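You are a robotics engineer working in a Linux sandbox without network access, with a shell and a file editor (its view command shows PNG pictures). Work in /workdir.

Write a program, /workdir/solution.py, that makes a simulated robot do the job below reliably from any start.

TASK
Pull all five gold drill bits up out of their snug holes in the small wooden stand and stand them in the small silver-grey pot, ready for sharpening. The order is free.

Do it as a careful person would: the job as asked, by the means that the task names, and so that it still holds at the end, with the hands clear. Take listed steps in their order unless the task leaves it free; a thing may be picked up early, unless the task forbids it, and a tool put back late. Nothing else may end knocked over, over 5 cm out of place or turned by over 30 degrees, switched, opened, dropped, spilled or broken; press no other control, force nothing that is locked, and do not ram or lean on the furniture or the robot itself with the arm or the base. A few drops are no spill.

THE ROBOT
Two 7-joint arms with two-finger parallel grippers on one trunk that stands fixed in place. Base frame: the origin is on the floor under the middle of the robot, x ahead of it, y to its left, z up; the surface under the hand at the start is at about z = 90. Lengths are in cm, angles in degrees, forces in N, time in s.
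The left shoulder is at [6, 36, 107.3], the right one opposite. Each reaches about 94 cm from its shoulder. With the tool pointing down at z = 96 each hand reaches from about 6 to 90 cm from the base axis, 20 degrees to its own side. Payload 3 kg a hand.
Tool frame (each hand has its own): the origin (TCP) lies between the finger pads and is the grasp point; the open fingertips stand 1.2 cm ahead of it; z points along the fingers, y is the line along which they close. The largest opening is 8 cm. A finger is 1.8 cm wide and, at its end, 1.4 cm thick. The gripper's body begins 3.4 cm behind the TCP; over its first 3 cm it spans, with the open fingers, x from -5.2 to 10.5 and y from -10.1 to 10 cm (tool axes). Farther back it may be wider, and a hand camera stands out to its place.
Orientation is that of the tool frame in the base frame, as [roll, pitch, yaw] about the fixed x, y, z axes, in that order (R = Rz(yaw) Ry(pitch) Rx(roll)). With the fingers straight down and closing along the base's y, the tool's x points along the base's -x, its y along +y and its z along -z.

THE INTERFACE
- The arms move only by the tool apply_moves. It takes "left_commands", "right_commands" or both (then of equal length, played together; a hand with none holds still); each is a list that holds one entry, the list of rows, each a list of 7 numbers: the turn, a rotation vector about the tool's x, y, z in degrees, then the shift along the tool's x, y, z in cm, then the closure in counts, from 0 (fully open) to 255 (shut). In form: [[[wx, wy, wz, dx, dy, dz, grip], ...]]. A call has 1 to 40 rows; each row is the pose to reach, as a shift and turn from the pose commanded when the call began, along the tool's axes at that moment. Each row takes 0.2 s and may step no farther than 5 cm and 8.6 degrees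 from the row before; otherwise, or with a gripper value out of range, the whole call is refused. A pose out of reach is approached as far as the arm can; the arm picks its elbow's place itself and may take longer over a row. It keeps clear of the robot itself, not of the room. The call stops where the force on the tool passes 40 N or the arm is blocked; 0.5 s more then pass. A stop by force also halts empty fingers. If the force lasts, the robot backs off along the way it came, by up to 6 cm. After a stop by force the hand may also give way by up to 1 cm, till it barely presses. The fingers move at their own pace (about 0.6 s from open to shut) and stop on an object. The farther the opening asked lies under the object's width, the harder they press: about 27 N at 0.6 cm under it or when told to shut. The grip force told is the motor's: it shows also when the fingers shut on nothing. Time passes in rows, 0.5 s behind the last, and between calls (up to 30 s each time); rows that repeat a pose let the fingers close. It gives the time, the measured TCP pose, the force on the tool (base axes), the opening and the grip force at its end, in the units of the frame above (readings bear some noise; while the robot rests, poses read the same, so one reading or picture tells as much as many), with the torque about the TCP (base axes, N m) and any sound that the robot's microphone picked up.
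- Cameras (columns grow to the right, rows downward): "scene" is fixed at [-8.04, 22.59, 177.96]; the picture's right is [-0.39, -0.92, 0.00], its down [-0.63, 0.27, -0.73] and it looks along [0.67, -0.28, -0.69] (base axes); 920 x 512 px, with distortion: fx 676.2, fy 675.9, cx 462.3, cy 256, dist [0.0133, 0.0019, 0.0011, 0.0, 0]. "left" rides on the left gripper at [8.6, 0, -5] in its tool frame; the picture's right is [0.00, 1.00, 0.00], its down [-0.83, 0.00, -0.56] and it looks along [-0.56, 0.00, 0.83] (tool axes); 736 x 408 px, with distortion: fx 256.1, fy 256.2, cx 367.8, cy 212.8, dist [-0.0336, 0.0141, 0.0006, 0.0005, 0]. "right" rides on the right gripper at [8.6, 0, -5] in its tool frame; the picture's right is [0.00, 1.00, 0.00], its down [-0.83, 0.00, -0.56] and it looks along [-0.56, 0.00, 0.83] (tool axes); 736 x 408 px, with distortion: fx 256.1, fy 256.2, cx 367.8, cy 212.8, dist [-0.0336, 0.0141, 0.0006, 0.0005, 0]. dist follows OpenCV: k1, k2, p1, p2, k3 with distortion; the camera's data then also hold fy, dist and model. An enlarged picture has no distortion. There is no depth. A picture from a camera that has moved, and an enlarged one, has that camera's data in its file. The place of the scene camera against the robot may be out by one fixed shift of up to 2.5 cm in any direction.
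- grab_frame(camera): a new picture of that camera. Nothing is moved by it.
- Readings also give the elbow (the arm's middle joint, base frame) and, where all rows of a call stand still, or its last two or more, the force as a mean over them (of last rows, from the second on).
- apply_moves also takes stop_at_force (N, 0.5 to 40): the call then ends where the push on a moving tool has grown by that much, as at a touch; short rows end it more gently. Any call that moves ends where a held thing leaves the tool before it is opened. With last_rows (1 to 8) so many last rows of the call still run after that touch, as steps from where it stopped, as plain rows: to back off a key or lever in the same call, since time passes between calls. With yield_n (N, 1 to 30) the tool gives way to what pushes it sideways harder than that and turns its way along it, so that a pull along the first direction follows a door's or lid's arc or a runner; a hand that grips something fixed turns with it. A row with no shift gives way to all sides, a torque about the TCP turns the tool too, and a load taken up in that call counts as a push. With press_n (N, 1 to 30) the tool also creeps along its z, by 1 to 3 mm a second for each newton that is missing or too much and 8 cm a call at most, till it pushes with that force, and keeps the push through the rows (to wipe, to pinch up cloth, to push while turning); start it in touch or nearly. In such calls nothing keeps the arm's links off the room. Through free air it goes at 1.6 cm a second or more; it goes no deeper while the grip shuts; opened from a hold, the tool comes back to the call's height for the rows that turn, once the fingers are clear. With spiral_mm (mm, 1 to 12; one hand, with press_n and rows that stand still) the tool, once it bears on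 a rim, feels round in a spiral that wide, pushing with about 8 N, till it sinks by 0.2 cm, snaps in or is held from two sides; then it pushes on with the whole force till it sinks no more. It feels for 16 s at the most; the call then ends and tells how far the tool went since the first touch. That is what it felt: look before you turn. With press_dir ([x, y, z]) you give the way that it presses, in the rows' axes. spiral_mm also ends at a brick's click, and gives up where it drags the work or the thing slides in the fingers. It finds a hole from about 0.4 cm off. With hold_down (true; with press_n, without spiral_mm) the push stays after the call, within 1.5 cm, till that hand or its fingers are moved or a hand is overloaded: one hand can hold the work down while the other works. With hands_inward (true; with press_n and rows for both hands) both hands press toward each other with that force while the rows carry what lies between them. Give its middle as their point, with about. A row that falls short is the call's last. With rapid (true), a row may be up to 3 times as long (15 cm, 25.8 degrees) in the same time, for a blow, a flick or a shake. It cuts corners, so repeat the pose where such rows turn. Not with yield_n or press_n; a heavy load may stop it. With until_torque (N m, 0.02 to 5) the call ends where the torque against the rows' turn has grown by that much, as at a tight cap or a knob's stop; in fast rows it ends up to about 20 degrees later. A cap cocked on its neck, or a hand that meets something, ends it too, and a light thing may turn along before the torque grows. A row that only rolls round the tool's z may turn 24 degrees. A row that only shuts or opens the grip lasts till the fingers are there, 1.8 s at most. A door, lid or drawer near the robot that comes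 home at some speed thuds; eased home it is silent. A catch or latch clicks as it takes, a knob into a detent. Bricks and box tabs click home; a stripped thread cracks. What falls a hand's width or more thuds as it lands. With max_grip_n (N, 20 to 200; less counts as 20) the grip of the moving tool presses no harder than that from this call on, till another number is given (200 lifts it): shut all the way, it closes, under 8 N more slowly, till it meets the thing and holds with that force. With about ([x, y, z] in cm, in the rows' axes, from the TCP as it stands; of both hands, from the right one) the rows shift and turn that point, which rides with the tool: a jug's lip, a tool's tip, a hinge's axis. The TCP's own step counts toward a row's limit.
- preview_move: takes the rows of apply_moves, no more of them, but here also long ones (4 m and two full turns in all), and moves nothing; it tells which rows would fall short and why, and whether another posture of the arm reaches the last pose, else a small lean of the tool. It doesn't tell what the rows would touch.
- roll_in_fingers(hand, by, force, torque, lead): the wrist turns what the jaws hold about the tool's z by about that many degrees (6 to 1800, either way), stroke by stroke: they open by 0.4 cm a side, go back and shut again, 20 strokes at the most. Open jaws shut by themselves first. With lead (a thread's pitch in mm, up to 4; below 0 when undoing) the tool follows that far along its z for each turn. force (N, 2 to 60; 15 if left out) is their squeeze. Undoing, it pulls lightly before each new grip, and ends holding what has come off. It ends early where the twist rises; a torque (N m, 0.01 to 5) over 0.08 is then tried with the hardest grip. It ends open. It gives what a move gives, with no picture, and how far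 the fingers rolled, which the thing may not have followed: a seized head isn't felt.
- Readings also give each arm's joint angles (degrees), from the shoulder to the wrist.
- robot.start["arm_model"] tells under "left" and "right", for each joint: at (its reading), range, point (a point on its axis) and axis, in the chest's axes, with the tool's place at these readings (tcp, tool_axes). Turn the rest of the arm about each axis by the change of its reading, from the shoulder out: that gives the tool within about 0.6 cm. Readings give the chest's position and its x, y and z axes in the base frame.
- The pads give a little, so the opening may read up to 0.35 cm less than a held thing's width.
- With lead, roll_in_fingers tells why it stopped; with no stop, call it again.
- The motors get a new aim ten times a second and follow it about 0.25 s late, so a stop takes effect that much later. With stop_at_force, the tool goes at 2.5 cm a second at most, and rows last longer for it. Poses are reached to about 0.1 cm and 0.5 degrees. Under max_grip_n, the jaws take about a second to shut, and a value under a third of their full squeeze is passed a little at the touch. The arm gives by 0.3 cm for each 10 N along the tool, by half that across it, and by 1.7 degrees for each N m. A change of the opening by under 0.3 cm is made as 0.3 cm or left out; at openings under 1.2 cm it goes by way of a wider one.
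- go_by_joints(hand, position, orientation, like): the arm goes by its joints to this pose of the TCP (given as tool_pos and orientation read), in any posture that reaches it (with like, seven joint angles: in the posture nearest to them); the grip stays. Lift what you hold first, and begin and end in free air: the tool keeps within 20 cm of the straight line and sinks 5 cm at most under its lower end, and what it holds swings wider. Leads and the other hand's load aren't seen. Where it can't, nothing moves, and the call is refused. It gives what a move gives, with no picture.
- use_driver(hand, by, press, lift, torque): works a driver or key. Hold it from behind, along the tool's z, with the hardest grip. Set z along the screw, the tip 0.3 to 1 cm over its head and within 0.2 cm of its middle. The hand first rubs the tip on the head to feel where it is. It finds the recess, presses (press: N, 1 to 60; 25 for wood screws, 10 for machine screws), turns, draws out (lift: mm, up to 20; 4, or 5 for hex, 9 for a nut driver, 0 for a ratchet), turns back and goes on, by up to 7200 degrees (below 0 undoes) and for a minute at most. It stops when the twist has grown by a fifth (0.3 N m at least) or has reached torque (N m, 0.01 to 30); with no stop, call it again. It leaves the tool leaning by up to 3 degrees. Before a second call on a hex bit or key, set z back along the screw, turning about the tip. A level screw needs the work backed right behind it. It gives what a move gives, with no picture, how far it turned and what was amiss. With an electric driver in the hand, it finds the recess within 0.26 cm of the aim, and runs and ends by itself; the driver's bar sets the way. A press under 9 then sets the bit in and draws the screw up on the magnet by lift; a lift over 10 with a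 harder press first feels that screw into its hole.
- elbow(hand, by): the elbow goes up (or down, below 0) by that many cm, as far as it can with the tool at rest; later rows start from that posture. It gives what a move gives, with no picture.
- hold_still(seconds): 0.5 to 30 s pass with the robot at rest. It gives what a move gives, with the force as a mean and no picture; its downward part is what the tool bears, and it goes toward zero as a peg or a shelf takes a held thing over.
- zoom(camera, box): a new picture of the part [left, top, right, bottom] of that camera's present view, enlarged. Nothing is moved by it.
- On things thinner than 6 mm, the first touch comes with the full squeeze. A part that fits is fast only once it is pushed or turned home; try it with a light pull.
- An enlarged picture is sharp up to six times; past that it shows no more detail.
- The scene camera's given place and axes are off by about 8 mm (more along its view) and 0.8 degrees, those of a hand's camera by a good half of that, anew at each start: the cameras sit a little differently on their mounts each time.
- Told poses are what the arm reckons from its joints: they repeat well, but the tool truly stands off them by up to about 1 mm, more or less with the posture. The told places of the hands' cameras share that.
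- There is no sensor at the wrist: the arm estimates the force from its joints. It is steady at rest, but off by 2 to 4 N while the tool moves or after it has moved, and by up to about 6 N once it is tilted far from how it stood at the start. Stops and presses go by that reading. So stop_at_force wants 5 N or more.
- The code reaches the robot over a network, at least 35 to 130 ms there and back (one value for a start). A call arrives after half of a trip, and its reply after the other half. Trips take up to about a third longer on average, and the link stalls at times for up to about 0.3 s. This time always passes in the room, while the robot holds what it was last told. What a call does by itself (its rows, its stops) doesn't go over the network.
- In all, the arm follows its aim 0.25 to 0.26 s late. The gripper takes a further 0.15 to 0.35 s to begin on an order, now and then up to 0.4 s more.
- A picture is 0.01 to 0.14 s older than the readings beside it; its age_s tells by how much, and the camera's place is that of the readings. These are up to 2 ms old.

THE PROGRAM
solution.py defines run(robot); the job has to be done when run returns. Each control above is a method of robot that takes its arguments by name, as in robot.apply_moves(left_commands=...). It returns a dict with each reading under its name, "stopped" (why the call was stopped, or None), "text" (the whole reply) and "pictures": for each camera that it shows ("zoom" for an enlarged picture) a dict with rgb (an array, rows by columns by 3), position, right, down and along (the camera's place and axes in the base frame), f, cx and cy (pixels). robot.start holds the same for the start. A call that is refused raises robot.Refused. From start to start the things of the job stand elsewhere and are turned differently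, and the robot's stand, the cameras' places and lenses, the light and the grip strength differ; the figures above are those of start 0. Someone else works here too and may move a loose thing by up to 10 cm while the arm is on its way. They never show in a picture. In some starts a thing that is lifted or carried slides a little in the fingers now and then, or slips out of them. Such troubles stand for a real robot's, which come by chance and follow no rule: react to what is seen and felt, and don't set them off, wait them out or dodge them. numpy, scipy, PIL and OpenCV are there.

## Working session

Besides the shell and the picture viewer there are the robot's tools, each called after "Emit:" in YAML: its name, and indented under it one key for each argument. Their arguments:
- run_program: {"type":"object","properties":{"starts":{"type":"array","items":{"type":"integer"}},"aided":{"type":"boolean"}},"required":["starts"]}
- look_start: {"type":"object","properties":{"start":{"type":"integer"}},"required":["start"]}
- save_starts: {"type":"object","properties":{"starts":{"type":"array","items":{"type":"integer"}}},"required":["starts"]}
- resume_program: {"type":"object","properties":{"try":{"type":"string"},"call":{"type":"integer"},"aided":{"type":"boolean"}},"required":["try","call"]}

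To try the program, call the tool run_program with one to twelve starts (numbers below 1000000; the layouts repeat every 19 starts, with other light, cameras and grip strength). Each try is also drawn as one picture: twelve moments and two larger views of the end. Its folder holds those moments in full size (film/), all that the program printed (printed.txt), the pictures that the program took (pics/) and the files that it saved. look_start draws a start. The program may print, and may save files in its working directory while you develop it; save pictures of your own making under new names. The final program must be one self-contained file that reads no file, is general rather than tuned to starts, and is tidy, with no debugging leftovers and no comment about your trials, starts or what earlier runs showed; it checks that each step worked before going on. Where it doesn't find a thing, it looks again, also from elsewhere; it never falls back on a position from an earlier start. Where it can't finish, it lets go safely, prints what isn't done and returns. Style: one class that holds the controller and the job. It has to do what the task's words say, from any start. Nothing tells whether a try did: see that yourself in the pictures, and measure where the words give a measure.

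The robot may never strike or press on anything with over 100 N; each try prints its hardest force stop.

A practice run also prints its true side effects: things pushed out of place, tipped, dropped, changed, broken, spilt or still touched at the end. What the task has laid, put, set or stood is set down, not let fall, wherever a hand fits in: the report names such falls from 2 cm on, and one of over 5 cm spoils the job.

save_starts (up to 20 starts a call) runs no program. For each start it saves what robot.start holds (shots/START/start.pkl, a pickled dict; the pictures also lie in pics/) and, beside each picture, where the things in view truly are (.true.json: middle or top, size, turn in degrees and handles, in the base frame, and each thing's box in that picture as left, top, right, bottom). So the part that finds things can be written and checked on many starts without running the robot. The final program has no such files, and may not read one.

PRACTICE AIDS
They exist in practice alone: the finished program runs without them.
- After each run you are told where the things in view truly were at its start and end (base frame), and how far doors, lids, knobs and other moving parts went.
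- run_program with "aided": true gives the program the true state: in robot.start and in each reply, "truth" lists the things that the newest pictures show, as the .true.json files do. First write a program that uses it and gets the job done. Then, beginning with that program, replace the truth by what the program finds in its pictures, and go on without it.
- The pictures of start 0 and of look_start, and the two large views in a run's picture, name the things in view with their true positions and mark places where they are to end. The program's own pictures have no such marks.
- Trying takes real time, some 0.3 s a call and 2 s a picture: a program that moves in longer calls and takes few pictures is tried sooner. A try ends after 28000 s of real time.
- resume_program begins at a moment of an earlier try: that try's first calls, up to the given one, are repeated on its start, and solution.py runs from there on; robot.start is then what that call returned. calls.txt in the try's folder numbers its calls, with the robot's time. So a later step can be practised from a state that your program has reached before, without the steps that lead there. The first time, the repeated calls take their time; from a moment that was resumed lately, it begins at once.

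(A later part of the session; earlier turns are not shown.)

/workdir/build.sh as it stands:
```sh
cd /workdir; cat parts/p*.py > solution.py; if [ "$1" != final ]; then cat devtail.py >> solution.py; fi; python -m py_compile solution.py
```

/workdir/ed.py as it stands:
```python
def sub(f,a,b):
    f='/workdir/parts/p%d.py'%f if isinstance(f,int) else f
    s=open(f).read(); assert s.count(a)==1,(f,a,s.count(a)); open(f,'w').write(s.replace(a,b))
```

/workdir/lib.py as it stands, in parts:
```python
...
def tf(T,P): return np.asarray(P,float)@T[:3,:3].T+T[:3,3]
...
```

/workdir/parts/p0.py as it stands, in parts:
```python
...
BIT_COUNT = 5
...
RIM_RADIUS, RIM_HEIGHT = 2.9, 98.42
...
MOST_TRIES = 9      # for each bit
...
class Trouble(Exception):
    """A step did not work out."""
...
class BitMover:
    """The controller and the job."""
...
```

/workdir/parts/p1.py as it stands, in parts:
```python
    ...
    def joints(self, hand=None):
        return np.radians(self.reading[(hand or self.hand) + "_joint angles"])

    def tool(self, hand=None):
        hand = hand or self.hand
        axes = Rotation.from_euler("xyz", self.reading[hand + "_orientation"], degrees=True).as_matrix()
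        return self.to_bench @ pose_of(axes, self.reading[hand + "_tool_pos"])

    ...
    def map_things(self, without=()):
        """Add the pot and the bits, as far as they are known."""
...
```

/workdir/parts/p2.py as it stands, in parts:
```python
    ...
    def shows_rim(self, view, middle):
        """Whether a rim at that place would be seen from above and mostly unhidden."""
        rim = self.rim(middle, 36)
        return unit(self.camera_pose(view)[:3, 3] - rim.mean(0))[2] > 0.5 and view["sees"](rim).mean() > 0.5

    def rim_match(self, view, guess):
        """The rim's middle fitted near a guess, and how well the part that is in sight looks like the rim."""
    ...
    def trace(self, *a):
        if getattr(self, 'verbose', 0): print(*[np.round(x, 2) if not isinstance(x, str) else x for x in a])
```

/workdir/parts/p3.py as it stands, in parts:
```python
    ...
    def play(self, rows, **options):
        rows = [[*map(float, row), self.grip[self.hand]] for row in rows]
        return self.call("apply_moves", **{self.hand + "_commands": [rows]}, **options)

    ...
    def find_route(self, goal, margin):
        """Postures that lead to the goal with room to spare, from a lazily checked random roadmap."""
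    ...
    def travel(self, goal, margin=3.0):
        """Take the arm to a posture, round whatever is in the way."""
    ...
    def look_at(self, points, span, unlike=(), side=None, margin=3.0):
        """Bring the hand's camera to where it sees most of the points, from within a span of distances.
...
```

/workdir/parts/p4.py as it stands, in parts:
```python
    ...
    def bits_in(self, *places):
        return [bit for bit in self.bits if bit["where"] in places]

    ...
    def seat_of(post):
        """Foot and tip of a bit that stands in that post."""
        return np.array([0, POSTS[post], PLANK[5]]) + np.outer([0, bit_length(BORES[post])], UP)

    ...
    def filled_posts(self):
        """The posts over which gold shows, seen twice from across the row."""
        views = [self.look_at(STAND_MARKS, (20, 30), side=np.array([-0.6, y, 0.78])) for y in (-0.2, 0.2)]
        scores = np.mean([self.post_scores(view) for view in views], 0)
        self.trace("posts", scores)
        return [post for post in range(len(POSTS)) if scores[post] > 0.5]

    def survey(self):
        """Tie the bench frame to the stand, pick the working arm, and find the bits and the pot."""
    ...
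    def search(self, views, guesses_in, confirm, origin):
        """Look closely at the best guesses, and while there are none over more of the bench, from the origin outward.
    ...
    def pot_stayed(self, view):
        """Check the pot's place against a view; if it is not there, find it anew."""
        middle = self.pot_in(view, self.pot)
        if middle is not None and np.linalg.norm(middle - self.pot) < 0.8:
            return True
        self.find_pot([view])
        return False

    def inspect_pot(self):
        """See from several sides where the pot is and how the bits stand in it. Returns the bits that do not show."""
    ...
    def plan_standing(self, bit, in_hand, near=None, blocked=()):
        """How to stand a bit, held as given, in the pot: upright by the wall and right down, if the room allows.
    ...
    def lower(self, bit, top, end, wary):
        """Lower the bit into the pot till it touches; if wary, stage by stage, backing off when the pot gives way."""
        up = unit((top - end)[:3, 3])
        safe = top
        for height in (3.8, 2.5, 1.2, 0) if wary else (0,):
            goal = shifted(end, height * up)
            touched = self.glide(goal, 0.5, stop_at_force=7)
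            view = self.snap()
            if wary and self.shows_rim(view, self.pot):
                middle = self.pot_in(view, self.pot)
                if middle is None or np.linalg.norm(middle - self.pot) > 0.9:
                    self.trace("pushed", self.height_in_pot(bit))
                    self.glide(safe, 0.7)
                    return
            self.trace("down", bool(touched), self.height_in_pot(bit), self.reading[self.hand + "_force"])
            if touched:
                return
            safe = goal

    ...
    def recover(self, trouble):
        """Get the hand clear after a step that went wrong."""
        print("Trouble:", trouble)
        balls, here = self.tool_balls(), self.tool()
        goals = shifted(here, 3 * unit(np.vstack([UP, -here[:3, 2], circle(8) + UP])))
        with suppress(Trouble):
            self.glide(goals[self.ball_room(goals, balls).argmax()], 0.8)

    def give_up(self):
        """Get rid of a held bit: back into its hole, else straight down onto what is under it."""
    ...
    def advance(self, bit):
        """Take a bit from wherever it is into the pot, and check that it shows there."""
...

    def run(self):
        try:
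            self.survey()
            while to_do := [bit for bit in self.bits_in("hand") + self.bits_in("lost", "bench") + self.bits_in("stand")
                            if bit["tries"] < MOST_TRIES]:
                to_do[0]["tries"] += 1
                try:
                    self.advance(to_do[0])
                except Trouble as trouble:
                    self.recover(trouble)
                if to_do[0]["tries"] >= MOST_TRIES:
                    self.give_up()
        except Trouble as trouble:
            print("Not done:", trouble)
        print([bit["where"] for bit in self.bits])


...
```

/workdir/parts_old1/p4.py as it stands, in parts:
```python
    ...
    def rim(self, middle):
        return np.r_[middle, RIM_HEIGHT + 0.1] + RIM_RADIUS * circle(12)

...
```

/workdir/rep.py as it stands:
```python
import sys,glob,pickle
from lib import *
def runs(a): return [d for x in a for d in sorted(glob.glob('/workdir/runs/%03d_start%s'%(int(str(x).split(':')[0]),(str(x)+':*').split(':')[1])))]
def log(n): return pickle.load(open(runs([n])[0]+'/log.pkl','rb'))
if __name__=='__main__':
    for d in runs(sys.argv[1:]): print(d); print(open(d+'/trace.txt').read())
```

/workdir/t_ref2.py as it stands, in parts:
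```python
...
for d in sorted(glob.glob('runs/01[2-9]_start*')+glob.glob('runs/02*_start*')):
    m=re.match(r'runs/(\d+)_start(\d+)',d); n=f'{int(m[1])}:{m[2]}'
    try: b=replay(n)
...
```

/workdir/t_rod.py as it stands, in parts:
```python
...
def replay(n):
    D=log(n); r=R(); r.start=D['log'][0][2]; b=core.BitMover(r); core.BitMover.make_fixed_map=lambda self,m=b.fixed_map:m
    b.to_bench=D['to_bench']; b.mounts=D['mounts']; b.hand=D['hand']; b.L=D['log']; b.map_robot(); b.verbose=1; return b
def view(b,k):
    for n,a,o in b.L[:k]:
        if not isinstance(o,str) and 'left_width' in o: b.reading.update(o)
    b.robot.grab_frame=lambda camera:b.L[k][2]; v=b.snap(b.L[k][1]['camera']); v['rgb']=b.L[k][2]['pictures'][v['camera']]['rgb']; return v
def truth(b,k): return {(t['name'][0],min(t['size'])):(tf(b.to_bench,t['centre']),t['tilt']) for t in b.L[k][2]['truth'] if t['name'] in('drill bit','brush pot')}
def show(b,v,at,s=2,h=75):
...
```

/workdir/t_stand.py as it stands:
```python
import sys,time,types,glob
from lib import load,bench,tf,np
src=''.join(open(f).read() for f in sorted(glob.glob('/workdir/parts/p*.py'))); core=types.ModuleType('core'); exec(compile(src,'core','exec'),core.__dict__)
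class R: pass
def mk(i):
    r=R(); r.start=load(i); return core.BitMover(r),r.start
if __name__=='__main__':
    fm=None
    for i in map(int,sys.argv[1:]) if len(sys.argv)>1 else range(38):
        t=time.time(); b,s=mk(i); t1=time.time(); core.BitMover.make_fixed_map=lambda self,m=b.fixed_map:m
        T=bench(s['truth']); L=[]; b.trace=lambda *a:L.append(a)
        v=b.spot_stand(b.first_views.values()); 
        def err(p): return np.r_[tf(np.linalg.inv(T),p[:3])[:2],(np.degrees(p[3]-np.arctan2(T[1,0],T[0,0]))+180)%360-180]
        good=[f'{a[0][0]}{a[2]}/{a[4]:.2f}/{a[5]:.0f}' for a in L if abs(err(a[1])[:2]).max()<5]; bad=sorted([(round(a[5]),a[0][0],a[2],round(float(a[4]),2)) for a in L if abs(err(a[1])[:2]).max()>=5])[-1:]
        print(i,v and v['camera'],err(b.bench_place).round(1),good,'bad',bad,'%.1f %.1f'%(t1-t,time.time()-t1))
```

```bash
cd /workdir; python rep.py 17:15 | grep -e ' plan ' | cut -c1-170 | head -30; python rep.py 17:3 | tail -22 | cut -c1-170;  python rep.py 17:13 | grep -e standing -e down | cut -c1-170
```

```text
17 28 plan [-0.  -0.   9.7] 1.12 12.1 [-0.49 -1.66 -1.73  1.83 -3.21  4.16]
17 28 plan [-4.1  -0.    8.79] 1.03 12.26 [ 0.31  1.38 -1.93 -0.15 -3.15  5.24]
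17 28 plan [ 4.1  -0.    8.79] 1.09 54.67 [-2.01 -1.96 -1.08  0.46  0.49  3.47]
17 28 plan [-6.86 -0.    6.86] 1.14 85.52 [-0.73 -0.02 -0.12  0.44 -2.95  4.  ]
17 28 plan [ 6.86 -0.    6.86] 1.2 91.21 [-2.01 -1.61 -0.26  0.3   0.42  3.98]
17 28 plan [-8.79 -0.    4.1 ] 1.2 86.55 [-1.66 -0.07 -0.11 -0.    0.1  -0.79]
17 28 plan [-9.66 -0.    0.85] 3.38 82.73 [-1.4  -0.67  0.08  0.19  0.09 -1.98]
38 71 plan [-0.  -0.  10.2] 0.97 11.78 [-2.73  0.07 -1.24  1.57  3.09  4.63]
38 71 plan [-4.31 -0.    9.24] 1.11 11.86 [-0.53  1.71 -1.57  0.22  3.27  3.89]
38 71 plan [ 4.31 -0.    9.24] 1.36 20.48 [-0.31  0.16 -3.19  0.67  0.28  4.11]
38 71 plan [-7.21 -0.    7.21] 1.22 72.69 [-1.16 -0.99  0.62  0.01 -2.94  3.76]
38 71 plan [ 7.21 -0.    7.21] 1.16 46.61 [-0.2   1.58 -2.87 -0.96  0.3   4.75]
38 71 plan [-9.24 -0.    4.31] 1.28 89.35 [ 1.64  1.19  0.04  0.    0.01 -0.47]
38 71 plan [-10.16  -0.     0.89] 2.95 88.98 [-0.07  0.93 -0.09  0.34  0.07 -0.49]
64 122 plan [-0. -0. 11.] 0.97 12.13 [-1.51  0.64 -0.66  0.83  3.18  4.15]
64 122 plan [-4.65 -0.    9.97] 0.93 12.04 [-1.84 -0.28 -2.05  0.82  3.27  3.69]
64 122 plan [ 4.65 -0.    9.97] 1.06 14.0 [ 0.9  -2.34 -4.47  0.3   0.23  3.17]
64 122 plan [-7.78 -0.    7.78] 1.37 43.27 [ 0.03  2.63 -1.02 -0.61 -3.07  4.11]
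64 122 plan [ 7.78 -0.    7.78] 1.25 58.19 [-1.91 -0.42 -0.12 -0.1   0.26  4.06]
64 122 plan [-9.97 -0.    4.65] 1.42 93.56 [ 1.46  0.71 -0.01 -0.11  0.02  3.75]
64 122 plan [-10.96  -0.     0.96] 2.03 83.27 [ 1.88  1.31  0.17  0.07  0.01 -0.78]
92 175 plan [-0.  -0.  11.8] 1.5 13.99 [-1.04  1.61 -0.92  1.44 -3.05  6.59]
92 175 plan [-4.99 -0.   10.69] 0.91 12.33 [-1.58  1.67 -1.42  0.46  3.27  2.53]
92 175 plan [ 4.99 -0.   10.69] 1.17 18.07 [-0.54 -1.43 -3.01  3.51 -3.11  4.34]
92 175 plan [-8.34 -0.    8.34] 1.02 41.54 [-1.83  0.33 -0.79 -0.09  2.93  3.83]
92 175 plan [ 8.34 -0.    8.34] 0.91 46.93 [ 0.69  1.27 -2.95 -0.7   0.16  2.08]
92 175 plan [-10.69  -0.     4.99] 1.05 93.14 [ 2.18  0.49 -0.06  0.39  0.09 -1.34]
92 175 plan [-11.76  -0.     1.03] 1.18 87.13 [-1.78  0.61 -0.18  0.29  0.09 -0.43]
118 227 plan [-0.  -0.  12.6] 1.72 12.79 [-2.12  0.47 -1.6   1.49  3.19  1.56]
118 227 plan [-5.32 -0.   11.42] 0.95 11.12 [-0.95  1.74 -0.86 -0.11 -3.01  1.48]
92 171 grip 1.0 0.9 [-0.7 -1.1 -0.2] [  0.04  -2.95 102.67]
93 173 standing 2.81 [ 1.21 -1.74  0.05 -0.02  1.16  0.46]
98 181 pot_in [-48.33 -12.66] [-48.22 -12.76] 1.29 [-48.22 -12.76] 1.29
102 189 down 0.0 0.44 [-3.1 -1.4  0. ]
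104 195 look 0.08 [-43.72 -14.9  113.92]
106 196 pot_in [-48.33 -12.66] [-48.28 -12.69] 0.93 [-48.28 -12.69] 0.93
106 196 look 0.37 [-49.36 -15.62 113.26]
108 200 pot_in [-48.33 -12.66] [-48.33 -12.85] 0.89 [-48.33 -12.84] 0.9
108 200 potted [0.91 0.94 0.85 0.77] [-47.46 -13.89 -48.19 -11.29 -49.38 -14.12 -46.81 -12.5 ]
108 200 plan [-0.  -0.  12.6] 2.07 2.96 [-1.98 -0.07  0.08 -0.25 -1.29  0.55]
108 200 plan [-5.32 -0.   11.42] 1.31 2.47 [-1.63  1.23  0.68 -0.04  1.7   0.91]
108 200 plan [ 5.32 -0.   11.42] 0.98 2.23 [-2.03  0.9  -0.15  0.35 -1.58  0.99]
114 218 grip 1.0 0.93 [-1.7  0.1  2.1] [  0.01  -6.   103.44]
115 220 standing 2.46 [-2.25  0.14 -0.4   0.83 -1.78 -1.44]
120 227 pot_in [-48.31 -12.8 ] [-48.3  -12.75] 1.23 [-48.3  -12.75] 1.23
124 235 down 0.0 0.07 [-2.2 -1.  -2.1]
126 241 look 0.17 [-47.15  -8.42 116.09]
128 243 pot_in [-48.31 -12.8 ] [-48.37 -12.82] 1.04 [-48.37 -12.82] 1.04
128 243 look 0.36 [-48.8  -10.45 117.46]
130 246 pot_in [-48.31 -12.8 ] [-48.36 -12.73] 0.89 [-48.37 -12.73] 0.89
130 246 potted [0.77 0.96 0.9  0.9  0.86] [-47.86 -11.58 -47.51 -13.88 -47.12 -13.14 -49.43 -14.11 -48.06 -13.99]

25 57 standing 2.38 [-0.24 -1.99  0.15 -0.32 -0.54 -3.6 ]
34 73 down 0.0 0.07 [1.9 1.  0.2]
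46 110 standing 6.05 [-0.87  1.68 -1.72 -1.49  0.2  -0.95]
55 124 down 0.0 0.05 [ 0.  -0.1  0.1]
67 163 standing 4.31 [ 1.13  0.9   0.99 -3.01 -2.78  1.31]
74 174 down 0.0 4.88 [-0.7  0.8  0.8]
76 176 down 0.0 3.67 [ 0.6 -0.5  1.3]
78 177 down 0.0 2.43 [1.1 1.  1.2]
80 179 down 0.0 1.28 [-0.4  0.2  0.7]
93 216 standing 6.94 [ 0.55  1.45  0.74 -1.51  2.76 -0.01]
100 236 standing 6.68 [-2.23  0.14 -1.91 -0.97 -3.1  -3.2 ]
108 250 down 0.0 3.8 [ 0.5  0.3 -0.8]
110 251 down 0.0 2.5 [ 0.4 -0.2  0.5]
112 252 down 0.0 1.14 [1.3 0.3 0.3]
114 254 down 0.0 0.08 [-0.2  1.1  1.2]
126 292 standing 3.72 [-0.73  1.44 -2.8  -1.14 -0.07 -1.01]
135 307 down 0.0 3.69 [ 1.1 -0.9  1. ]
137 308 down 0.0 2.49 [0.4 0.7 0.2]
139 310 down 0.0 1.13 [ 2.6 -0.3 -0.4]
141 312 down 1.0 0.14 [ 0.  -1.1  1.7]
```

View /workdir/runs/017_start15/film.png

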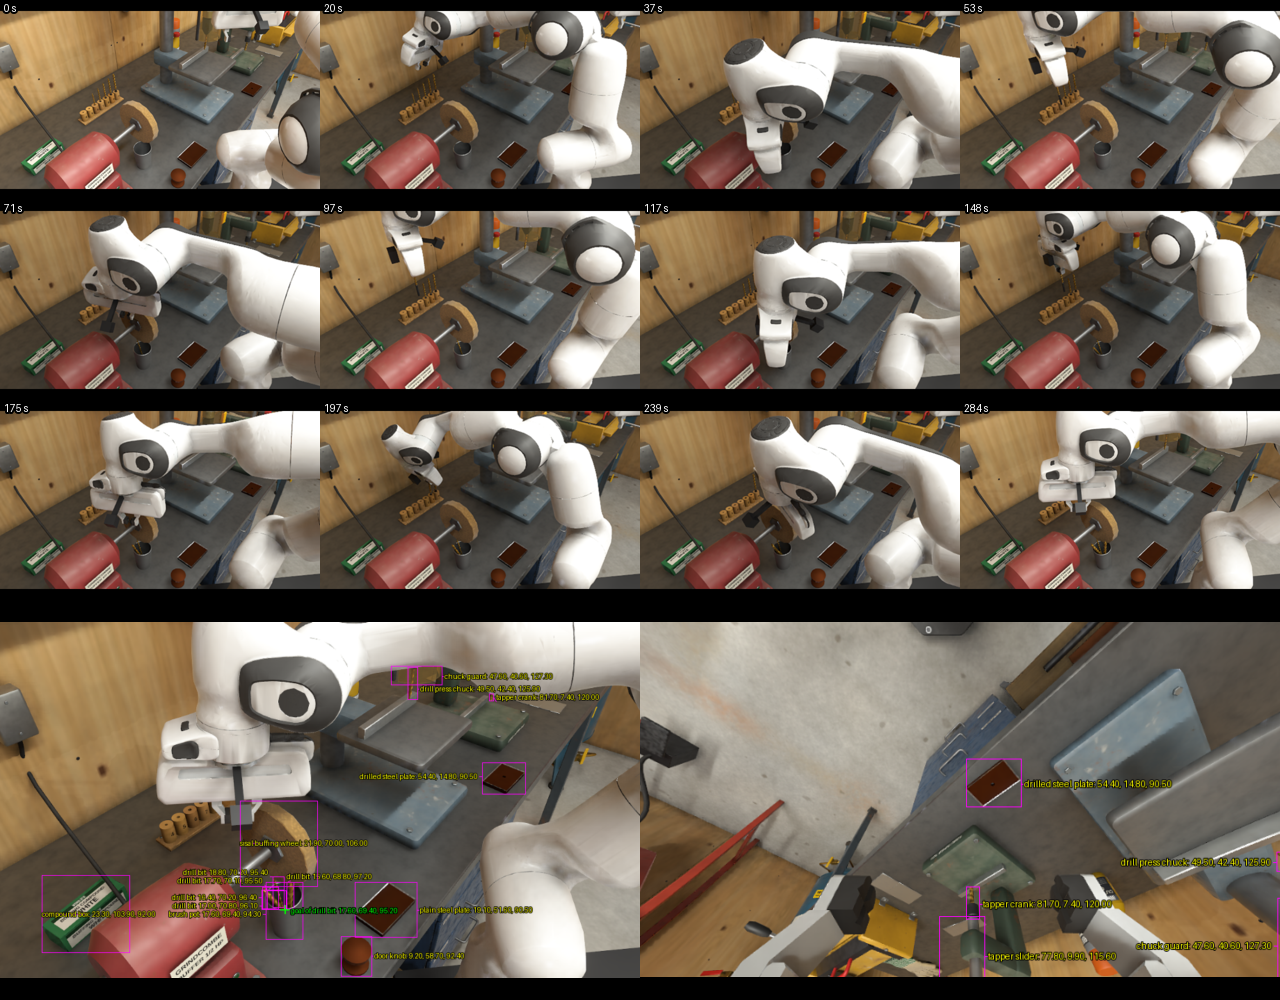

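```bash
cd /workdir; cat > t_low.py <<'E'
from t_rod import *
import re
from rep import runs
for d in runs(sys.argv[1:]):
    m=re.search(r'(\d+)_start(\d+)',d); n=f'{int(m[1])}:{m[2]}'; b=replay(n); b.verbose=0; out=[]
    for line in open(d+'/trace.txt'):
        w=line.split()
        if len(w)>2 and w[2] in('down','pushed'):
            k=int(w[0])
            if b.L[k][0]!='grab_frame': continue
            T=[t for j in range(k+1) if not isinstance(b.L[j][2],str) for t in b.L[j][2].get('truth',[]) if t['name']=='brush pot']
            b.pot=tf(b.to_bench,T[-1]['centre'])[:2]
            v=view(b,k)
            if b.shows_rim(v,b.pot):
                mid,ma=b.rim_match(v,b.pot); out.append('%s%.2f/%.1f'%(w[2][0] if w[2]=='pushed' else '',ma,np.linalg.norm(mid-b.pot)))
            else: out.append('-')
    print(n,*out)
E
python t_low.py 13 16 17
```

```text
13:12 0.56/0.1
13:13
13:14 - - - - - - - - - - - - - - - - - - - - - - - - - - - - - - - - - - -
13:15 - - - - -
13:16 0.88/0.5 0.73/0.3 0.89/0.4 0.75/0.2 0.65/0.2 0.73/0.2
13:17 1.06/0.5 1.14/0.4 0.65/0.3 0.75/0.3 0.79/0.3
13:18 0.84/0.2 0.85/0.2 1.10/0.1 0.94/0.1 1.13/0.2 - 0.68/0.1 0.69/0.1 0.79/0.1
13:2 0.91/0.6 0.37/0.4 0.68/0.6 0.95/0.4 0.91/0.5 0.78/0.3
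13:8 0.79/0.5 0.71/0.5 0.81/0.2 0.98/0.2 0.95/0.2 0.91/0.2 0.90/0.1 0.76/0.3 0.93/0.2 0.92/0.2 1.00/0.2 1.30/0.1 0.93/0.2
16:12 0.63/0.1 0.94/0.1 - 0.55/0.4 - - - - - -
16:14 - 0.79/0.2 0.87/0.2 0.85/0.2 0.95/0.2 0.72/0.2 0.72/0.2 0.81/0.2 0.84/0.2 0.75/0.2 0.80/0.2 0.87/0.2 1.05/0.2
16:15
17:13 1.15/0.1 - - - - - - - - - - - - -
17:14 - 0.65/0.3
17:15 - - - - - - - - - - - - - - - - -
17:3 0.93/0.2 0.63/0.5 0.81/0.3 0.85/0.1 0.55/0.3
17:8 0.82/0.5 1.01/0.1 0.97/0.1 0.77/0.2 0.76/0.2 1.08/0.1 0.98/0.2 0.94/0.2 0.78/0.2 0.97/0.0 0.95/0.0 0.82/0.0 0.73/0.1 0.80/0.3 0.80/0.3 0.68/0.3 0.68/0.3
```

```bash
cd /workdir; python - <<'E'
from ed import sub
sub(4,'''        """Lower the bit into the pot till it touches; if wary, stage by stage, backing off when the pot gives way."""''',
'''        """Lower the bit into the pot till it touches, if wary stage by stage; back off if the pot is not in its place."""''')
sub(4,"if wary and self.shows_rim(view, self.pot):","if self.shows_rim(view, self.pot):")
s=open('parts/p4.py').read()
i=s.index("    def run(self):")
s=s[:i]+'''    def to_do(self):
        bits = self.bits_in("hand") + self.bits_in("lost", "bench") + self.bits_in("stand")
        return [bit for bit in bits if bit["tries"] < MOST_TRIES]

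    def move_bits(self):
        while self.to_do():
            bit = self.to_do()[0]
            bit["tries"] += 1
            try:
                self.advance(bit)
            except Trouble as trouble:
                self.recover(trouble)
            if bit["tries"] >= MOST_TRIES:
                self.give_up()

    def check_result(self):
        """Look at the stand and the pot once more, and put what is amiss back on the list."""
        filled = self.filled_posts()
        for bit in self.bits:
            if bit["post"] in filled:
                bit.update(where="stand", ends=self.seat_of(bit["post"]))
        self.map_things()
        if not self.pot_stayed(self.look_at(self.rim(self.pot), (32, 42), margin=6.0)):
            for bit in self.inspect_pot():
                bit.update(where="lost", last_seen=np.r_[self.pot, RIM_HEIGHT])
            raise Trouble("the pot was not where it had been")

    def report(self):
        if not self.bits:
            print("Not done: the stand with the bits was not found, and nothing was moved.")
        for bit in self.bits_in("stand", "hand", "bench", "lost"):
            place = "was not found again" if bit["where"] == "lost" else f"is left where it is ({bit['where']})"
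            print(f"Not done: the {10 * bit['diameter']:.0f} mm bit {place}.")
        if len(self.bits_in("pot")) == BIT_COUNT:
            print("Done: all five bits stand in the pot.")

    def run(self):
        for _ in range(4):
            try:
                if self.pot is None:
                    self.survey()
                self.move_bits()
                self.check_result()
                if not self.to_do():
                    break
            except Trouble as trouble:
                self.recover(trouble)
        self.report()


def run(robot):
    BitMover(robot).run()
'''
open('parts/p4.py','w').write(s)
E
cat > devtest.py <<'E'

_take = BitMover.take
def _take_drop(s, bit):
    first = "dropped" not in bit and bit["where"] == "stand"
    _take(s, bit)
    if first and bit["post"] in _DROPS:
        bit["dropped"] = True
        rng = np.random.default_rng(int(abs(s.bench_place[:2]).sum() * 10) + bit["post"] + _SEED)
        plan = s.plan_standing(bit, bit["in_hand"]); route = s.find_route(plan["posture"], 3.0)
        qs = np.vstack([np.linspace(a, b, 10) for a, b in zip([s.joints()] + route, route)])
        s.travel(qs[int(len(qs) * rng.uniform(0.15, 0.85))])
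        s.trace("FORCED DROP at", s.tool()[:3, 3])
        s.robot.apply_moves(**{s.hand + "_commands": [[[0, 0, 0, 0, 0, 0, 190]] * 4 + [[0, 0, 0, 0, 0, 0, 255]] * 4]})
        s.play(np.zeros((3, 6)))
BitMover.take = _take_drop
_DROPS, _SEED = (3, 1), 0
E
sh build.sh
```

```text
(no output)
```

Emit:
run_program:
  starts: [14,33,31,35]
  aided: true

```text
start 14: the program ran to its end; ended at 264 s after 133 calls; force stops 0; side effects: none; picture: runs/019_start14/film.png
truly, at the start (base frame, cm): drill bit middle [75.0, -22.0, 97.5], turned -90.0 degrees; brush pot middle [50.8, 1.6, 94.3], turned -51.0 degrees; drill bit middle [75.0, -19.0, 97.1], turned -90.0 degrees; drill bit middle [75.0, -16.0, 96.7], turned -90.0 degrees; drill bit middle [75.0, -13.0, 96.3], turned -90.0 degrees; drill bit middle [75.0, -10.0, 95.9], turned -90.0 degrees; chuck guard middle [42.4, -44.9, 127.3], turned to 0.0 degrees (shut 0.0, open 100.0); drill press chuck middle [45.0, -45.0, 125.9], turned to 0.0 degrees (shut 0.0, open 360.0); sisal buffing wheel middle [45.0, -6.0, 106.0], turned to 0.0 degrees (shut 0.0, open 360.0); cotton buffing wheel middle [45.0, 36.0, 106.0], turned to 0.0 degrees (shut 0.0, open 360.0); plain steel plate middle [30.0, -17.0, 90.5], turned -93.0 degrees; buffing machine switch middle [36.4, 15.0, 95.2], turned to -0.0 degrees (shut 0.0, open 50.0); door knob middle [28.0, -5.0, 92.4], turned -90.0 degrees; compound box middle [70.0, 17.0, 92.0], turned -82.0 degrees
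truly, at the end (base frame, cm): drill bit middle [51.5, 0.2, 96.8], turned -101.0 degrees; brush pot middle [50.8, 1.6, 94.3], turned -51.0 degrees; drill bit middle [51.8, 1.2, 96.3], turned -107.0 degrees; drill bit middle [51.5, 2.7, 96.3], turned -178.0 degrees; drill bit middle [52.4, 1.6, 95.8], turned -76.0 degrees; drill bit middle [52.2, 2.9, 95.5], turned -15.0 degrees; sisal buffing wheel middle [45.0, -6.0, 106.0], turned to 0.0 degrees (shut 0.0, open 360.0); cotton buffing wheel middle [45.0, 36.0, 106.0], turned to 0.0 degrees (shut 0.0, open 360.0); wire wheel middle [45.0, 58.0, 106.0], turned to 0.0 degrees (shut 0.0, open 360.0); buffing machine switch middle [36.4, 15.0, 95.2], turned to -0.0 degrees (shut 0.0, open 50.0); shop rag middle [73.0, 45.0, 90.3], its own corners [[65.4, 50.4, 90.1], [65.4, 49.8, 90.3], [65.8, 49.9, 90.4], [66.1, 50.3, 90.6]], 27% lying open; plain steel plate middle [30.0, -17.0, 90.5], turned -93.0 degrees; compound box middle [70.0, 17.0, 92.0], turned -82.0 degrees
truly, parts that move: chuck guard turns from 0 (shut) to 100 (open) degrees: 0 at the start, 0 to 0 on the way, 0 at the end; drill press chuck turns from 0 (shut) to 360 (open) degrees: 0 at the start, 0 to 0 on the way, 0 at the end; sisal buffing wheel turns from 0 (shut) to 360 (open) degrees: 0 at the start, 0 to 0 on the way, 0 at the end; cotton buffing wheel turns from 0 (shut) to 360 (open) degrees: 0 at the start, 0 to 0 on the way, 0 at the end; buffing machine switch turns from 0 (shut) to 50 (open) degrees: -0 at the start, -0 to -0 on the way, -0 at the end; wire wheel turns from 0 (shut) to 360 (open) degrees: 0 at the start, 0 to 0 on the way, 0 at the end
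Done: all five bits stand in the pot.
t=264 cpu=57 calls=134

start 33: the program ran to its end; ended at 389 s after 196 calls; force stops 0; side effects: none; picture: runs/019_start33/film.png
truly, at the start (base frame, cm): drill bit middle [75.0, -22.0, 97.5], turned -90.0 degrees; brush pot middle [50.8, 1.6, 94.3], turned -51.0 degrees; drill bit middle [75.0, -19.0, 97.1], turned -90.0 degrees; drill bit middle [75.0, -16.0, 96.7], turned -90.0 degrees; drill bit middle [75.0, -13.0, 96.3], turned -90.0 degrees; drill bit middle [75.0, -10.0, 95.9], turned -90.0 degrees; chuck guard middle [42.4, -44.9, 127.3], turned to 0.0 degrees (shut 0.0, open 100.0); drill press chuck middle [45.0, -45.0, 125.9], turned to 0.0 degrees (shut 0.0, open 360.0); sisal buffing wheel middle [45.0, -6.0, 106.0], turned to 0.0 degrees (shut 0.0, open 360.0); cotton buffing wheel middle [45.0, 36.0, 106.0], turned to 0.0 degrees (shut 0.0, open 360.0); buffing machine switch middle [36.4, 15.0, 95.2], turned to -0.0 degrees (shut 0.0, open 50.0); compound box middle [70.0, 17.0, 92.0], turned -82.0 degrees; plain steel plate middle [30.0, -17.0, 90.5], turned -93.0 degrees; door knob middle [28.0, -5.0, 92.4], turned -90.0 degrees
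truly, at the end (base frame, cm): drill bit middle [51.9, 2.0, 97.2], turned -175.0 degrees; brush pot middle [50.7, 1.6, 94.3], turned -52.0 degrees; drill bit middle [51.5, 0.3, 96.5], turned -97.0 degrees; drill bit middle [52.3, 1.2, 96.2], turned -179.0 degrees; drill bit middle [49.7, 1.4, 95.6], turned 169.0 degrees; drill bit middle [52.7, 1.9, 95.5], turned -87.0 degrees; sisal buffing wheel middle [45.0, -6.0, 106.0], turned to 0.0 degrees (shut 0.0, open 360.0); cotton buffing wheel middle [45.0, 36.0, 106.0], turned to 0.0 degrees (shut 0.0, open 360.0); wire wheel middle [45.0, 58.0, 106.0], turned to 0.0 degrees (shut 0.0, open 360.0); shop rag middle [73.0, 45.0, 90.3], its own corners [[65.4, 50.4, 90.1], [65.4, 49.8, 90.3], [65.8, 49.9, 90.4], [66.1, 50.3, 90.6]], 27% lying open; compound box middle [70.0, 17.0, 92.0], turned -82.0 degrees; hex bar middle [29.0, 45.0, 90.9], turned -92.0 degrees
truly, parts that move: chuck guard turns from 0 (shut) to 100 (open) degrees: 0 at the start, 0 to 0 on the way, 0 at the end; drill press chuck turns from 0 (shut) to 360 (open) degrees: 0 at the start, 0 to 0 on the way, 0 at the end; sisal buffing wheel turns from 0 (shut) to 360 (open) degrees: 0 at the start, 0 to 0 on the way, 0 at the end; cotton buffing wheel turns from 0 (shut) to 360 (open) degrees: 0 at the start, 0 to 0 on the way, 0 at the end; buffing machine switch turns from 0 (shut) to 50 (open) degrees: -0 at the start, -0 to -0 on the way, -0 at the end; wire wheel turns from 0 (shut) to 360 (open) degrees: 0 at the start, 0 to 0 on the way, 0 at the end
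Trouble: there is no free way for the arm
Trouble: there is no free way for the arm
Trouble: there is no free way for the arm
Trouble: the pot is not to be seen
Trouble: there is no free way for the arm
Done: all five bits stand in the pot.
t=389 cpu=118 calls=197

start 31: the program ran to its end; ended at 274 s after 150 calls; force stops 0; side effects: none; picture: runs/019_start31/film.png
truly, at the start (base frame, cm): drill bit middle [-2.0, -105.0, 97.5], turned 180.0 degrees; brush pot middle [21.6, -80.5, 94.3], turned -165.0 degrees; drill bit middle [1.0, -105.0, 97.1], turned 180.0 degrees; drill bit middle [4.0, -105.0, 96.7], turned 180.0 degrees; drill bit middle [7.0, -105.0, 96.3], turned 180.0 degrees; drill bit middle [10.0, -105.0, 95.9], turned 180.0 degrees; sisal buffing wheel middle [14.0, -75.0, 106.0], turned to 0.0 degrees (shut 0.0, open 360.0); door knob middle [15.0, -58.0, 92.4], turned 180.0 degrees; plain steel plate middle [3.0, -60.0, 90.5], turned 176.0 degrees
truly, at the end (base frame, cm): drill bit middle [23.1, -80.6, 97.1], turned 108.0 degrees; brush pot middle [21.6, -80.5, 94.3], turned -165.0 degrees; drill bit middle [22.3, -81.4, 96.3], turned -134.0 degrees; drill bit middle [19.9, -80.7, 96.3], turned 96.0 degrees; drill bit middle [21.0, -81.8, 95.7], turned 126.0 degrees; drill bit middle [19.8, -81.4, 95.5], turned 99.0 degrees; sisal buffing wheel middle [14.0, -75.0, 106.0], turned to 0.0 degrees (shut 0.0, open 360.0); compound box middle [37.0, -100.0, 92.0], turned -172.0 degrees; tape roll middle [18.4, -111.1, 154.2], turned -179.0 degrees; cotton buffing wheel middle [56.0, -75.0, 106.0], turned to 0.0 degrees (shut 0.0, open 360.0); tape roll middle [32.5, -111.0, 154.2], turned 180.0 degrees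; door knob middle [15.0, -58.0, 92.4], turned 180.0 degrees
truly, parts that move: sisal buffing wheel turns from 0 (shut) to 360 (open) degrees: 0 at the start, 0 to 0 on the way, 0 at the end; cotton buffing wheel turns from 0 (shut) to 360 (open) degrees: 0 at the start, 0 to 0 on the way, 0 at the end
Done: all five bits stand in the pot.
t=274 cpu=65 calls=151

start 35: the program ran to its end; ended at 247 s after 133 calls; force stops 0; side effects: none; picture: runs/019_start35/film.png
truly, at the start (base frame, cm): drill bit middle [75.0, 8.0, 97.5], turned -90.0 degrees; brush pot middle [43.9, 3.1, 94.3], turned -145.0 degrees; drill bit middle [75.0, 11.0, 97.1], turned -90.0 degrees; drill bit middle [75.0, 14.0, 96.7], turned -90.0 degrees; drill bit middle [75.0, 17.0, 96.3], turned -90.0 degrees; drill bit middle [75.0, 20.0, 95.9], turned -90.0 degrees; chuck guard middle [42.4, -14.9, 127.3], turned to 0.0 degrees (shut 0.0, open 100.0); drill press chuck middle [45.0, -15.0, 125.9], turned to 0.0 degrees (shut 0.0, open 360.0); sisal buffing wheel middle [45.0, 24.0, 106.0], turned to 0.0 degrees (shut 0.0, open 360.0); buffing machine switch middle [36.4, 45.0, 95.2], turned to -0.0 degrees (shut 0.0, open 50.0); door knob middle [28.0, 25.0, 92.4], turned -90.0 degrees; plain steel plate middle [30.0, 13.0, 90.5], turned -94.0 degrees; cotton buffing wheel middle [45.0, 66.0, 106.0], turned to 0.0 degrees (shut 0.0, open 360.0); compound box middle [70.0, 47.0, 92.0], turned -82.0 degrees
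truly, at the end (base frame, cm): drill bit middle [43.3, 4.2, 96.7], turned -127.0 degrees; brush pot middle [43.9, 3.1, 94.3], turned -145.0 degrees; drill bit middle [45.3, 2.7, 96.4], turned -117.0 degrees; drill bit middle [42.9, 2.1, 96.0], turned -89.0 degrees; drill bit middle [44.2, 4.3, 95.6], turned -85.0 degrees; drill bit middle [44.2, 2.0, 95.2], turned -76.0 degrees; sisal buffing wheel middle [45.0, 24.0, 106.0], turned to 0.0 degrees (shut 0.0, open 360.0); tapper slider middle [42.0, -58.0, 115.6], slid to 0.04 (shut 0.0, open 4.1); tapper crank middle [43.0, -62.5, 120.0], turned to 0.0 degrees (shut 0.0, open 360.0); tapper spindle middle [43.0, -58.0, 115.1], slid to 0.0 (shut 0.0, open 1.2); drill press chuck middle [45.0, -15.0, 125.9], turned to 0.0 degrees (shut 0.0, open 360.0); chuck guard middle [42.4, -14.9, 127.3], turned to 0.0 degrees (shut 0.0, open 100.0); plain steel plate middle [30.0, 13.0, 90.5], turned -94.0 degrees; door knob middle [28.0, 25.0, 92.4], turned -90.0 degrees; tape roll middle [81.1, 28.4, 154.2], turned -89.0 degrees
truly, parts that move: chuck guard turns from 0 (shut) to 100 (open) degrees: 0 at the start, 0 to 0 on the way, 0 at the end; drill press chuck turns from 0 (shut) to 360 (open) degrees: 0 at the start, 0 to 0 on the way, 0 at the end; sisal buffing wheel turns from 0 (shut) to 360 (open) degrees: 0 at the start, 0 to 0 on the way, 0 at the end; buffing machine switch turns from 0 (shut) to 50 (open) degrees: -0 at the start, -0 to -0 on the way, -0 at the end; cotton buffing wheel turns from 0 (shut) to 360 (open) degrees: 0 at the start, 0 to 0 on the way, 0 at the end; tapper crank turns from 0 (shut) to 360 (open) degrees: 0 at the start, 0 to 0 on the way, 0 at the end; tapper slider slides from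 0 (shut) to 41 (open) mm: 0.4 at the start, 0.4 to 0.4 on the way, 0.4 at the end; tapper spindle slides from 0 (shut) to 12 (open) mm: 0 at the start, 0 to 0 on the way, 0 at the end
Trouble: a bit slipped out of the fingers
Done: all five bits stand in the pot.
t=247 cpu=31 calls=134
```

```bash
cd /workdir; python rep.py 19:33 | grep -v -e ' plan ' | cut -c1-150 | sed -n 1,140p; python sm.py 19:33 | cut -c1-200
```

```text
/workdir/runs/019_start33
0 0 spot 42.9
1 4 look 0.65 [-15.35  -5.45 123.47]
4 9 spot 44.66
4 9 look 0.41 [ -4.91  -3.39 111.39]
6 12 stand [ 75.07 -15.97  -0.    -0.  ] [-0.14 -0.59 -0.77 -0.01 -0.    0.  ] [75. 84.]
6 12 look 0.7 [ -1.41   6.55 116.38]
8 14 stand [ 75.06 -15.97  -0.     0.  ] [-0.13 -0.48 -0.74 -0.01 -0.   -0.01] [ 75.  82. 124.]
8 14 look 1.14 [-10.52   6.02 116.91]
11 20 stand [ 75.04 -16.     0.     0.  ] [-0.14 -0.38 -0.75 -0.01 -0.   -0.  ] [ 77.  85. 135.  72.]
11 20 posts [1.95 1.89 1.9  1.87 1.81 0.47 0.04]
11 20 idle 18.92
11 20 park 0.23 [ 0.14 48.72 20.19  0.52] 45.02
13 24 look 0.27 [-26.92  19.19 120.27]
15 26 pot_in [-24.64  17.76] [-24.27  17.65] 1.27 [-24.27  17.66] 1.27
15 26 look 0.25 [-21.43  22.13 113.99]
17 29 confirm [-24.32  17.62] [1.27 0.85]
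21 41 grip 1.0 0.61 [0.  0.3 2.2] [  0.     6.02 100.55]
22 44 standing 4.51 [-2.43  0.79  4.52  0.03  3.29  1.5 ]
24 46 pot_in [-24.32  17.62] [-24.42  17.72] 1.03 [-24.42  17.72] 1.02
28 52 down 0.0 1.41 [1.1 0.4 0.2]
30 57 look 0.29 [-16.75  22.9  114.94]
32 59 pot_in [-24.32  17.62] [-24.47  17.61] 0.8 [-24.47  17.6 ] 0.79
32 59 look 0.36 [-22.51  18.83 115.78]
34 61 pot_in [-24.32  17.62] [-24.29  17.64] 1.11 [-24.28  17.65] 1.1
34 61 potted [0.82] [-23.35  17.7 ]
39 78 grip 1.0 0.64 [-0.9  3.   1.2] [  0.03   3.07 100.93]
40 81 standing 2.82 [ 0.96  1.59 -0.44 -0.2   1.62 -1.22]
41 81 refused 3.0
45 86 pot_in [-24.4   17.63] [-24.34  17.64] 0.89 [-24.33  17.73] 0.84
49 92 pot_in [-24.4   17.63] [-24.33  17.49] 0.9 [-24.33  17.49] 0.88
49 92 down 0.0 3.84 [-0.9  0.9  2.9]
51 94 pot_in [-24.4   17.63] [-24.32  17.47] 0.93 [-24.32  17.47] 0.96
51 94 down 0.0 2.48 [-1.9  2.1  1.7]
53 95 pot_in [-24.4   17.63] [-24.32  17.47] 0.89 [-24.32  17.47] 0.89
53 95 down 0.0 1.18 [-0.8  3.1  0.7]
55 96 pot_in [-24.4   17.63] [-24.34  17.5 ] 0.83 [-24.34  17.5 ] 0.84
55 96 down 0.0 0.04 [-2.3  2.4  2.3]
57 102 look 0.34 [-16.05  21.31 108.73]
60 104 pot_in [-24.4   17.63] [-24.4   17.55] 0.75 [-24.27  17.65] 0.75
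60 104 look 0.31 [-14.47  21.43 112.71]
62 107 pot_in [-24.4   17.63] [-24.42  17.59] 0.88 [-24.42  17.59] 0.88
62 107 potted [0.62 0.83] [-23.62  18.95 -23.37  17.65]
66 123 grip 1.0 0.78 [-0.7  2.6 -0.9] [ -0.    -0.01 101.79]
67 126 standing 3.2 [ 0.33 -2.    0.99 -0.36  1.58 -0.6 ]
68 126 refused 3.0
72 132 pot_in [-24.42  17.58] [-24.31  17.59] 0.9 [-24.32  17.59] 0.87
76 138 pot_in [-24.42  17.58] [-24.37  17.69] 0.87 [-21.8   16.26] 0.66
76 138 down 0.0 3.77 [-2.3  2.7  1.1]
78 140 pot_in [-24.42  17.58] [-24.38  17.7 ] 0.76 [-24.37  17.69] 0.78
78 140 down 0.0 2.45 [-1.2  2.5  2. ]
80 141 pot_in [-24.42  17.58] [-24.38  17.68] 0.81 [-24.37  17.68] 0.79
80 141 down 0.0 1.25 [-2.2  0.4  0.3]
82 142 pot_in [-24.42  17.58] [-24.39  17.7 ] 0.78 [-24.39  17.7 ] 0.78
82 142 down 0.0 0.03 [-3.7  2.   3.9]
84 148 look 0.41 [-15.89  18.91 112.08]
86 150 pot_in [-24.42  17.58] [-24.4   17.51] 0.82 [-24.41  17.51] 0.81
86 150 look 0.33 [-12.48  23.65 113.98]
88 152 pot_in [-24.42  17.58] [-24.45  17.53] 0.95 [-24.45  17.53] 0.92
88 152 potted [0.9  0.95 0.86] [-23.02  16.55 -23.63  18.9  -23.38  17.61]
92 174 grip 1.0 0.9 [-0.9  0.2  2.2] [  0.03  -2.97 102.64]
93 177 standing 6.88 [-2.06 -0.79  2.47 -1.84 -3.32  0.5 ]
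95 179 pot_in [-24.43  17.54] [-24.29  17.74] 0.89 [-24.29  17.74] 0.89
99 186 down 0.0 4.1 [0.  0.1 2.2]
101 187 down 0.0 2.89 [-0.1  0.5  1.3]
103 188 down 0.0 1.64 [0.5 1.3 1.4]
105 190 down 0.0 0.38 [-0.2  1.   0.8]
107 196 look 0.14 [-21.65  18.1  116.36]
109 197 pot_in [-24.43  17.54] [-24.44  17.71] 0.77 [-24.44  17.71] 0.77
109 197 look 0.29 [-24.25  21.33 115.76]
111 200 pot_in [-24.43  17.54] [-24.24  17.6 ] 1.06 [-24.23  17.6 ] 1.06
111 200 potted [0.96 0.94 0.85 0.73] [-23.45  16.01 -22.86  16.67 -23.34  17.66 -23.47  18.75]
116 219 grip 1.0 0.96 [-1.2  1.6  1.5] [ -0.02  -5.98 103.37]
117 222 standing 8.09 [ 0.92  2.32 -0.31  0.48  1.63 -0.62]
118 222 refused 3.0
122 227 pot_in [-24.27  17.66] [-24.26  17.59] 0.97 [-24.26  17.59] 0.97
126 232 pot_in [-24.27  17.66] [-24.3  17.6] 0.8 [-24.31  17.69] 0.8
126 232 down 1.0 11.05 [-2.2  3.8  2.3]
127 234 look 0.61 [-11.87  15.86 107.91]
130 236 pot_in [-24.27  17.66] [-24.46  17.53] 0.62 [-24.29  17.5 ] 0.77
130 236 look 1.28 [-16.44  13.2  110.64]
132 239 pot_in [-24.27  17.66] [-24.5   17.79] 0.71 [-24.5   17.78] 0.71
132 239 potted [0.96 0.94 0.77 0.71] [-23.62  16.   -23.03  16.67 -23.51  17.65 -23.65  18.75]
132 239 standing 9.96 [1.78 0.46 0.26 0.15 1.62 0.68]
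135 245 pot_in [-24.44  17.65] [-24.32  17.64] 0.79 [-24.32  17.64] 0.8
140 253 pot_in [-24.44  17.65] [-24.45  17.55] 0.77 [-24.45  17.57] 0.82
140 253 down 0.0 4.43 [-1.9  2.3  1.4]
142 255 pot_in [-24.44  17.65] [-24.48  17.62] 0.87 [-24.48  17.61] 0.89
142 255 down 0.0 3.22 [-2.   2.4  1.5]
144 256 pot_in [-24.44  17.65] [-24.47  17.57] 0.76 [-24.47  17.58] 0.76
144 256 down 0.0 1.85 [-1.8  2.6  1.3]
146 258 pot_in [-24.44  17.65] [-24.49  17.6 ] 0.8 [-24.48  17.59] 0.81
146 258 down 0.0 0.69 [-3.   1.9  1.2]
148 264 look 0.4 [-13.17  14.82 114.43]
150 266 pot_in [-24.44  17.65] [-24.54  17.76] 0.61 [-24.42  17.63] 0.68
150 266 look 0.48 [-13.96  14.36 108.35]
152 269 pot_in [-24.44  17.65] [-24.64  17.63] 0.51 [-24.64  17.64] 0.51
153 269 look 0.3 [-14.95  22.34 119.78]
155 271 pot_in [-7.68 25.44] [-8.29 25.66] 0.05 [-7.89 30.63] 0.17
155 271 look 0.43 [-11.53  17.08 122.98]
157 275 look 0.2 [-21.48  26.12 117.37]
159 278 pot_in [-24.48  17.6 ] [-24.63  17.64] 0.55 [-24.62  17.64] 0.57
159 278 look 0.35 [-19.12  17.9  114.94]
161 281 confirm [-24.63  17.69] [0.56 0.58]
161 281 look 0.46 [-34.48  20.71 120.91]
163 283 look 0.2 [-36.79  22.42 121.67]
165 284 pot_in [-44.8   11.68] [-45.04  11.13] 0.45 [-45.3   10.88] 0.51
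165 284 look 0.38 [-15.07  -8.1  124.67]
167 288 look 0.41 [-41.37  26.69 123.05]
169 291 look 0.75 [ -6.75  18.58 120.63]
171 296 look 0.93 [-36.35  -6.66 120.53]
174 299 look 0.58 [-10.76  -9.47 124.15]
176 302 look 1.53 [ -7.22 -42.47 116.4 ]
177 314 look 1.44 [-16.44 -52.02 122.1 ]
182 330 look 1.36 [  5.2  -16.91 111.48]
183 344 look 2.12 [  2.35 -17.11 113.57]
185 STOP apply_moves stopped in row 4 (right hand): the arm was blocked; the commanded pose is now the measured one
185 357 look 0.73 [ -8.02  -2.66 117.55]
186 STOP apply_moves stopped in row 2 (right hand): the arm was blocked; the commanded pose is now the measured one
186 370 look 0.69 [ -5.47  -1.67 113.78]
192 384 look 0.43 [ -5.45   4.87 109.83]
194 386 posts [0.01 0.08 0.01 0.02 0.01 0.   0.01]
194 386 look 0.33 [-20.99  17.14 127.04]
196 389 pot_in [-24.44  17.65] [-24.52  17.65] 0.78 [-24.52  17.65] 0.77

019_start33 err [0.04 0.   0.  ] 0.04 0:POT[-24.2  17.6]t0 
  21:grip0.61 24:hold[-0.1  0.   4.6]t24 29:open 32:tilt{0.6: 20} 
  39:grip0.64 41:REFUSED 45:hold[-12.5  -1.4  11.9]t20 45:tilt{0.7: 1001} 49:hold[-6.8 -1.5  6.1]t20 51:hold[-5.8 -1.5  5.2]t20 53:hold[-4.9 -1.4  4.2]t20 55:hold[-4.1 -1.4  3.4]t20 55:tilt{0.7: 1} 56
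  66:grip0.78 68:REFUSED 72:hold[-3.5 -0.   3.5]t6 83:open 86:tilt{0.8: 15} 
  92:grip0.9 95:hold[-0.   0.   5.4]t17 106:open 109:tilt{0.9: 21} 
  116:grip0.96 118:REFUSED 122:hold[-4.2 -0.1  4.1]t0 125:touch 140:tilt{0.7: 19, 0.6: 15} 142:tilt{0.7: 24} 147:open 185:STOP stopped in row 4 (right hand): the arm was blocked; the commanded pose 18
```

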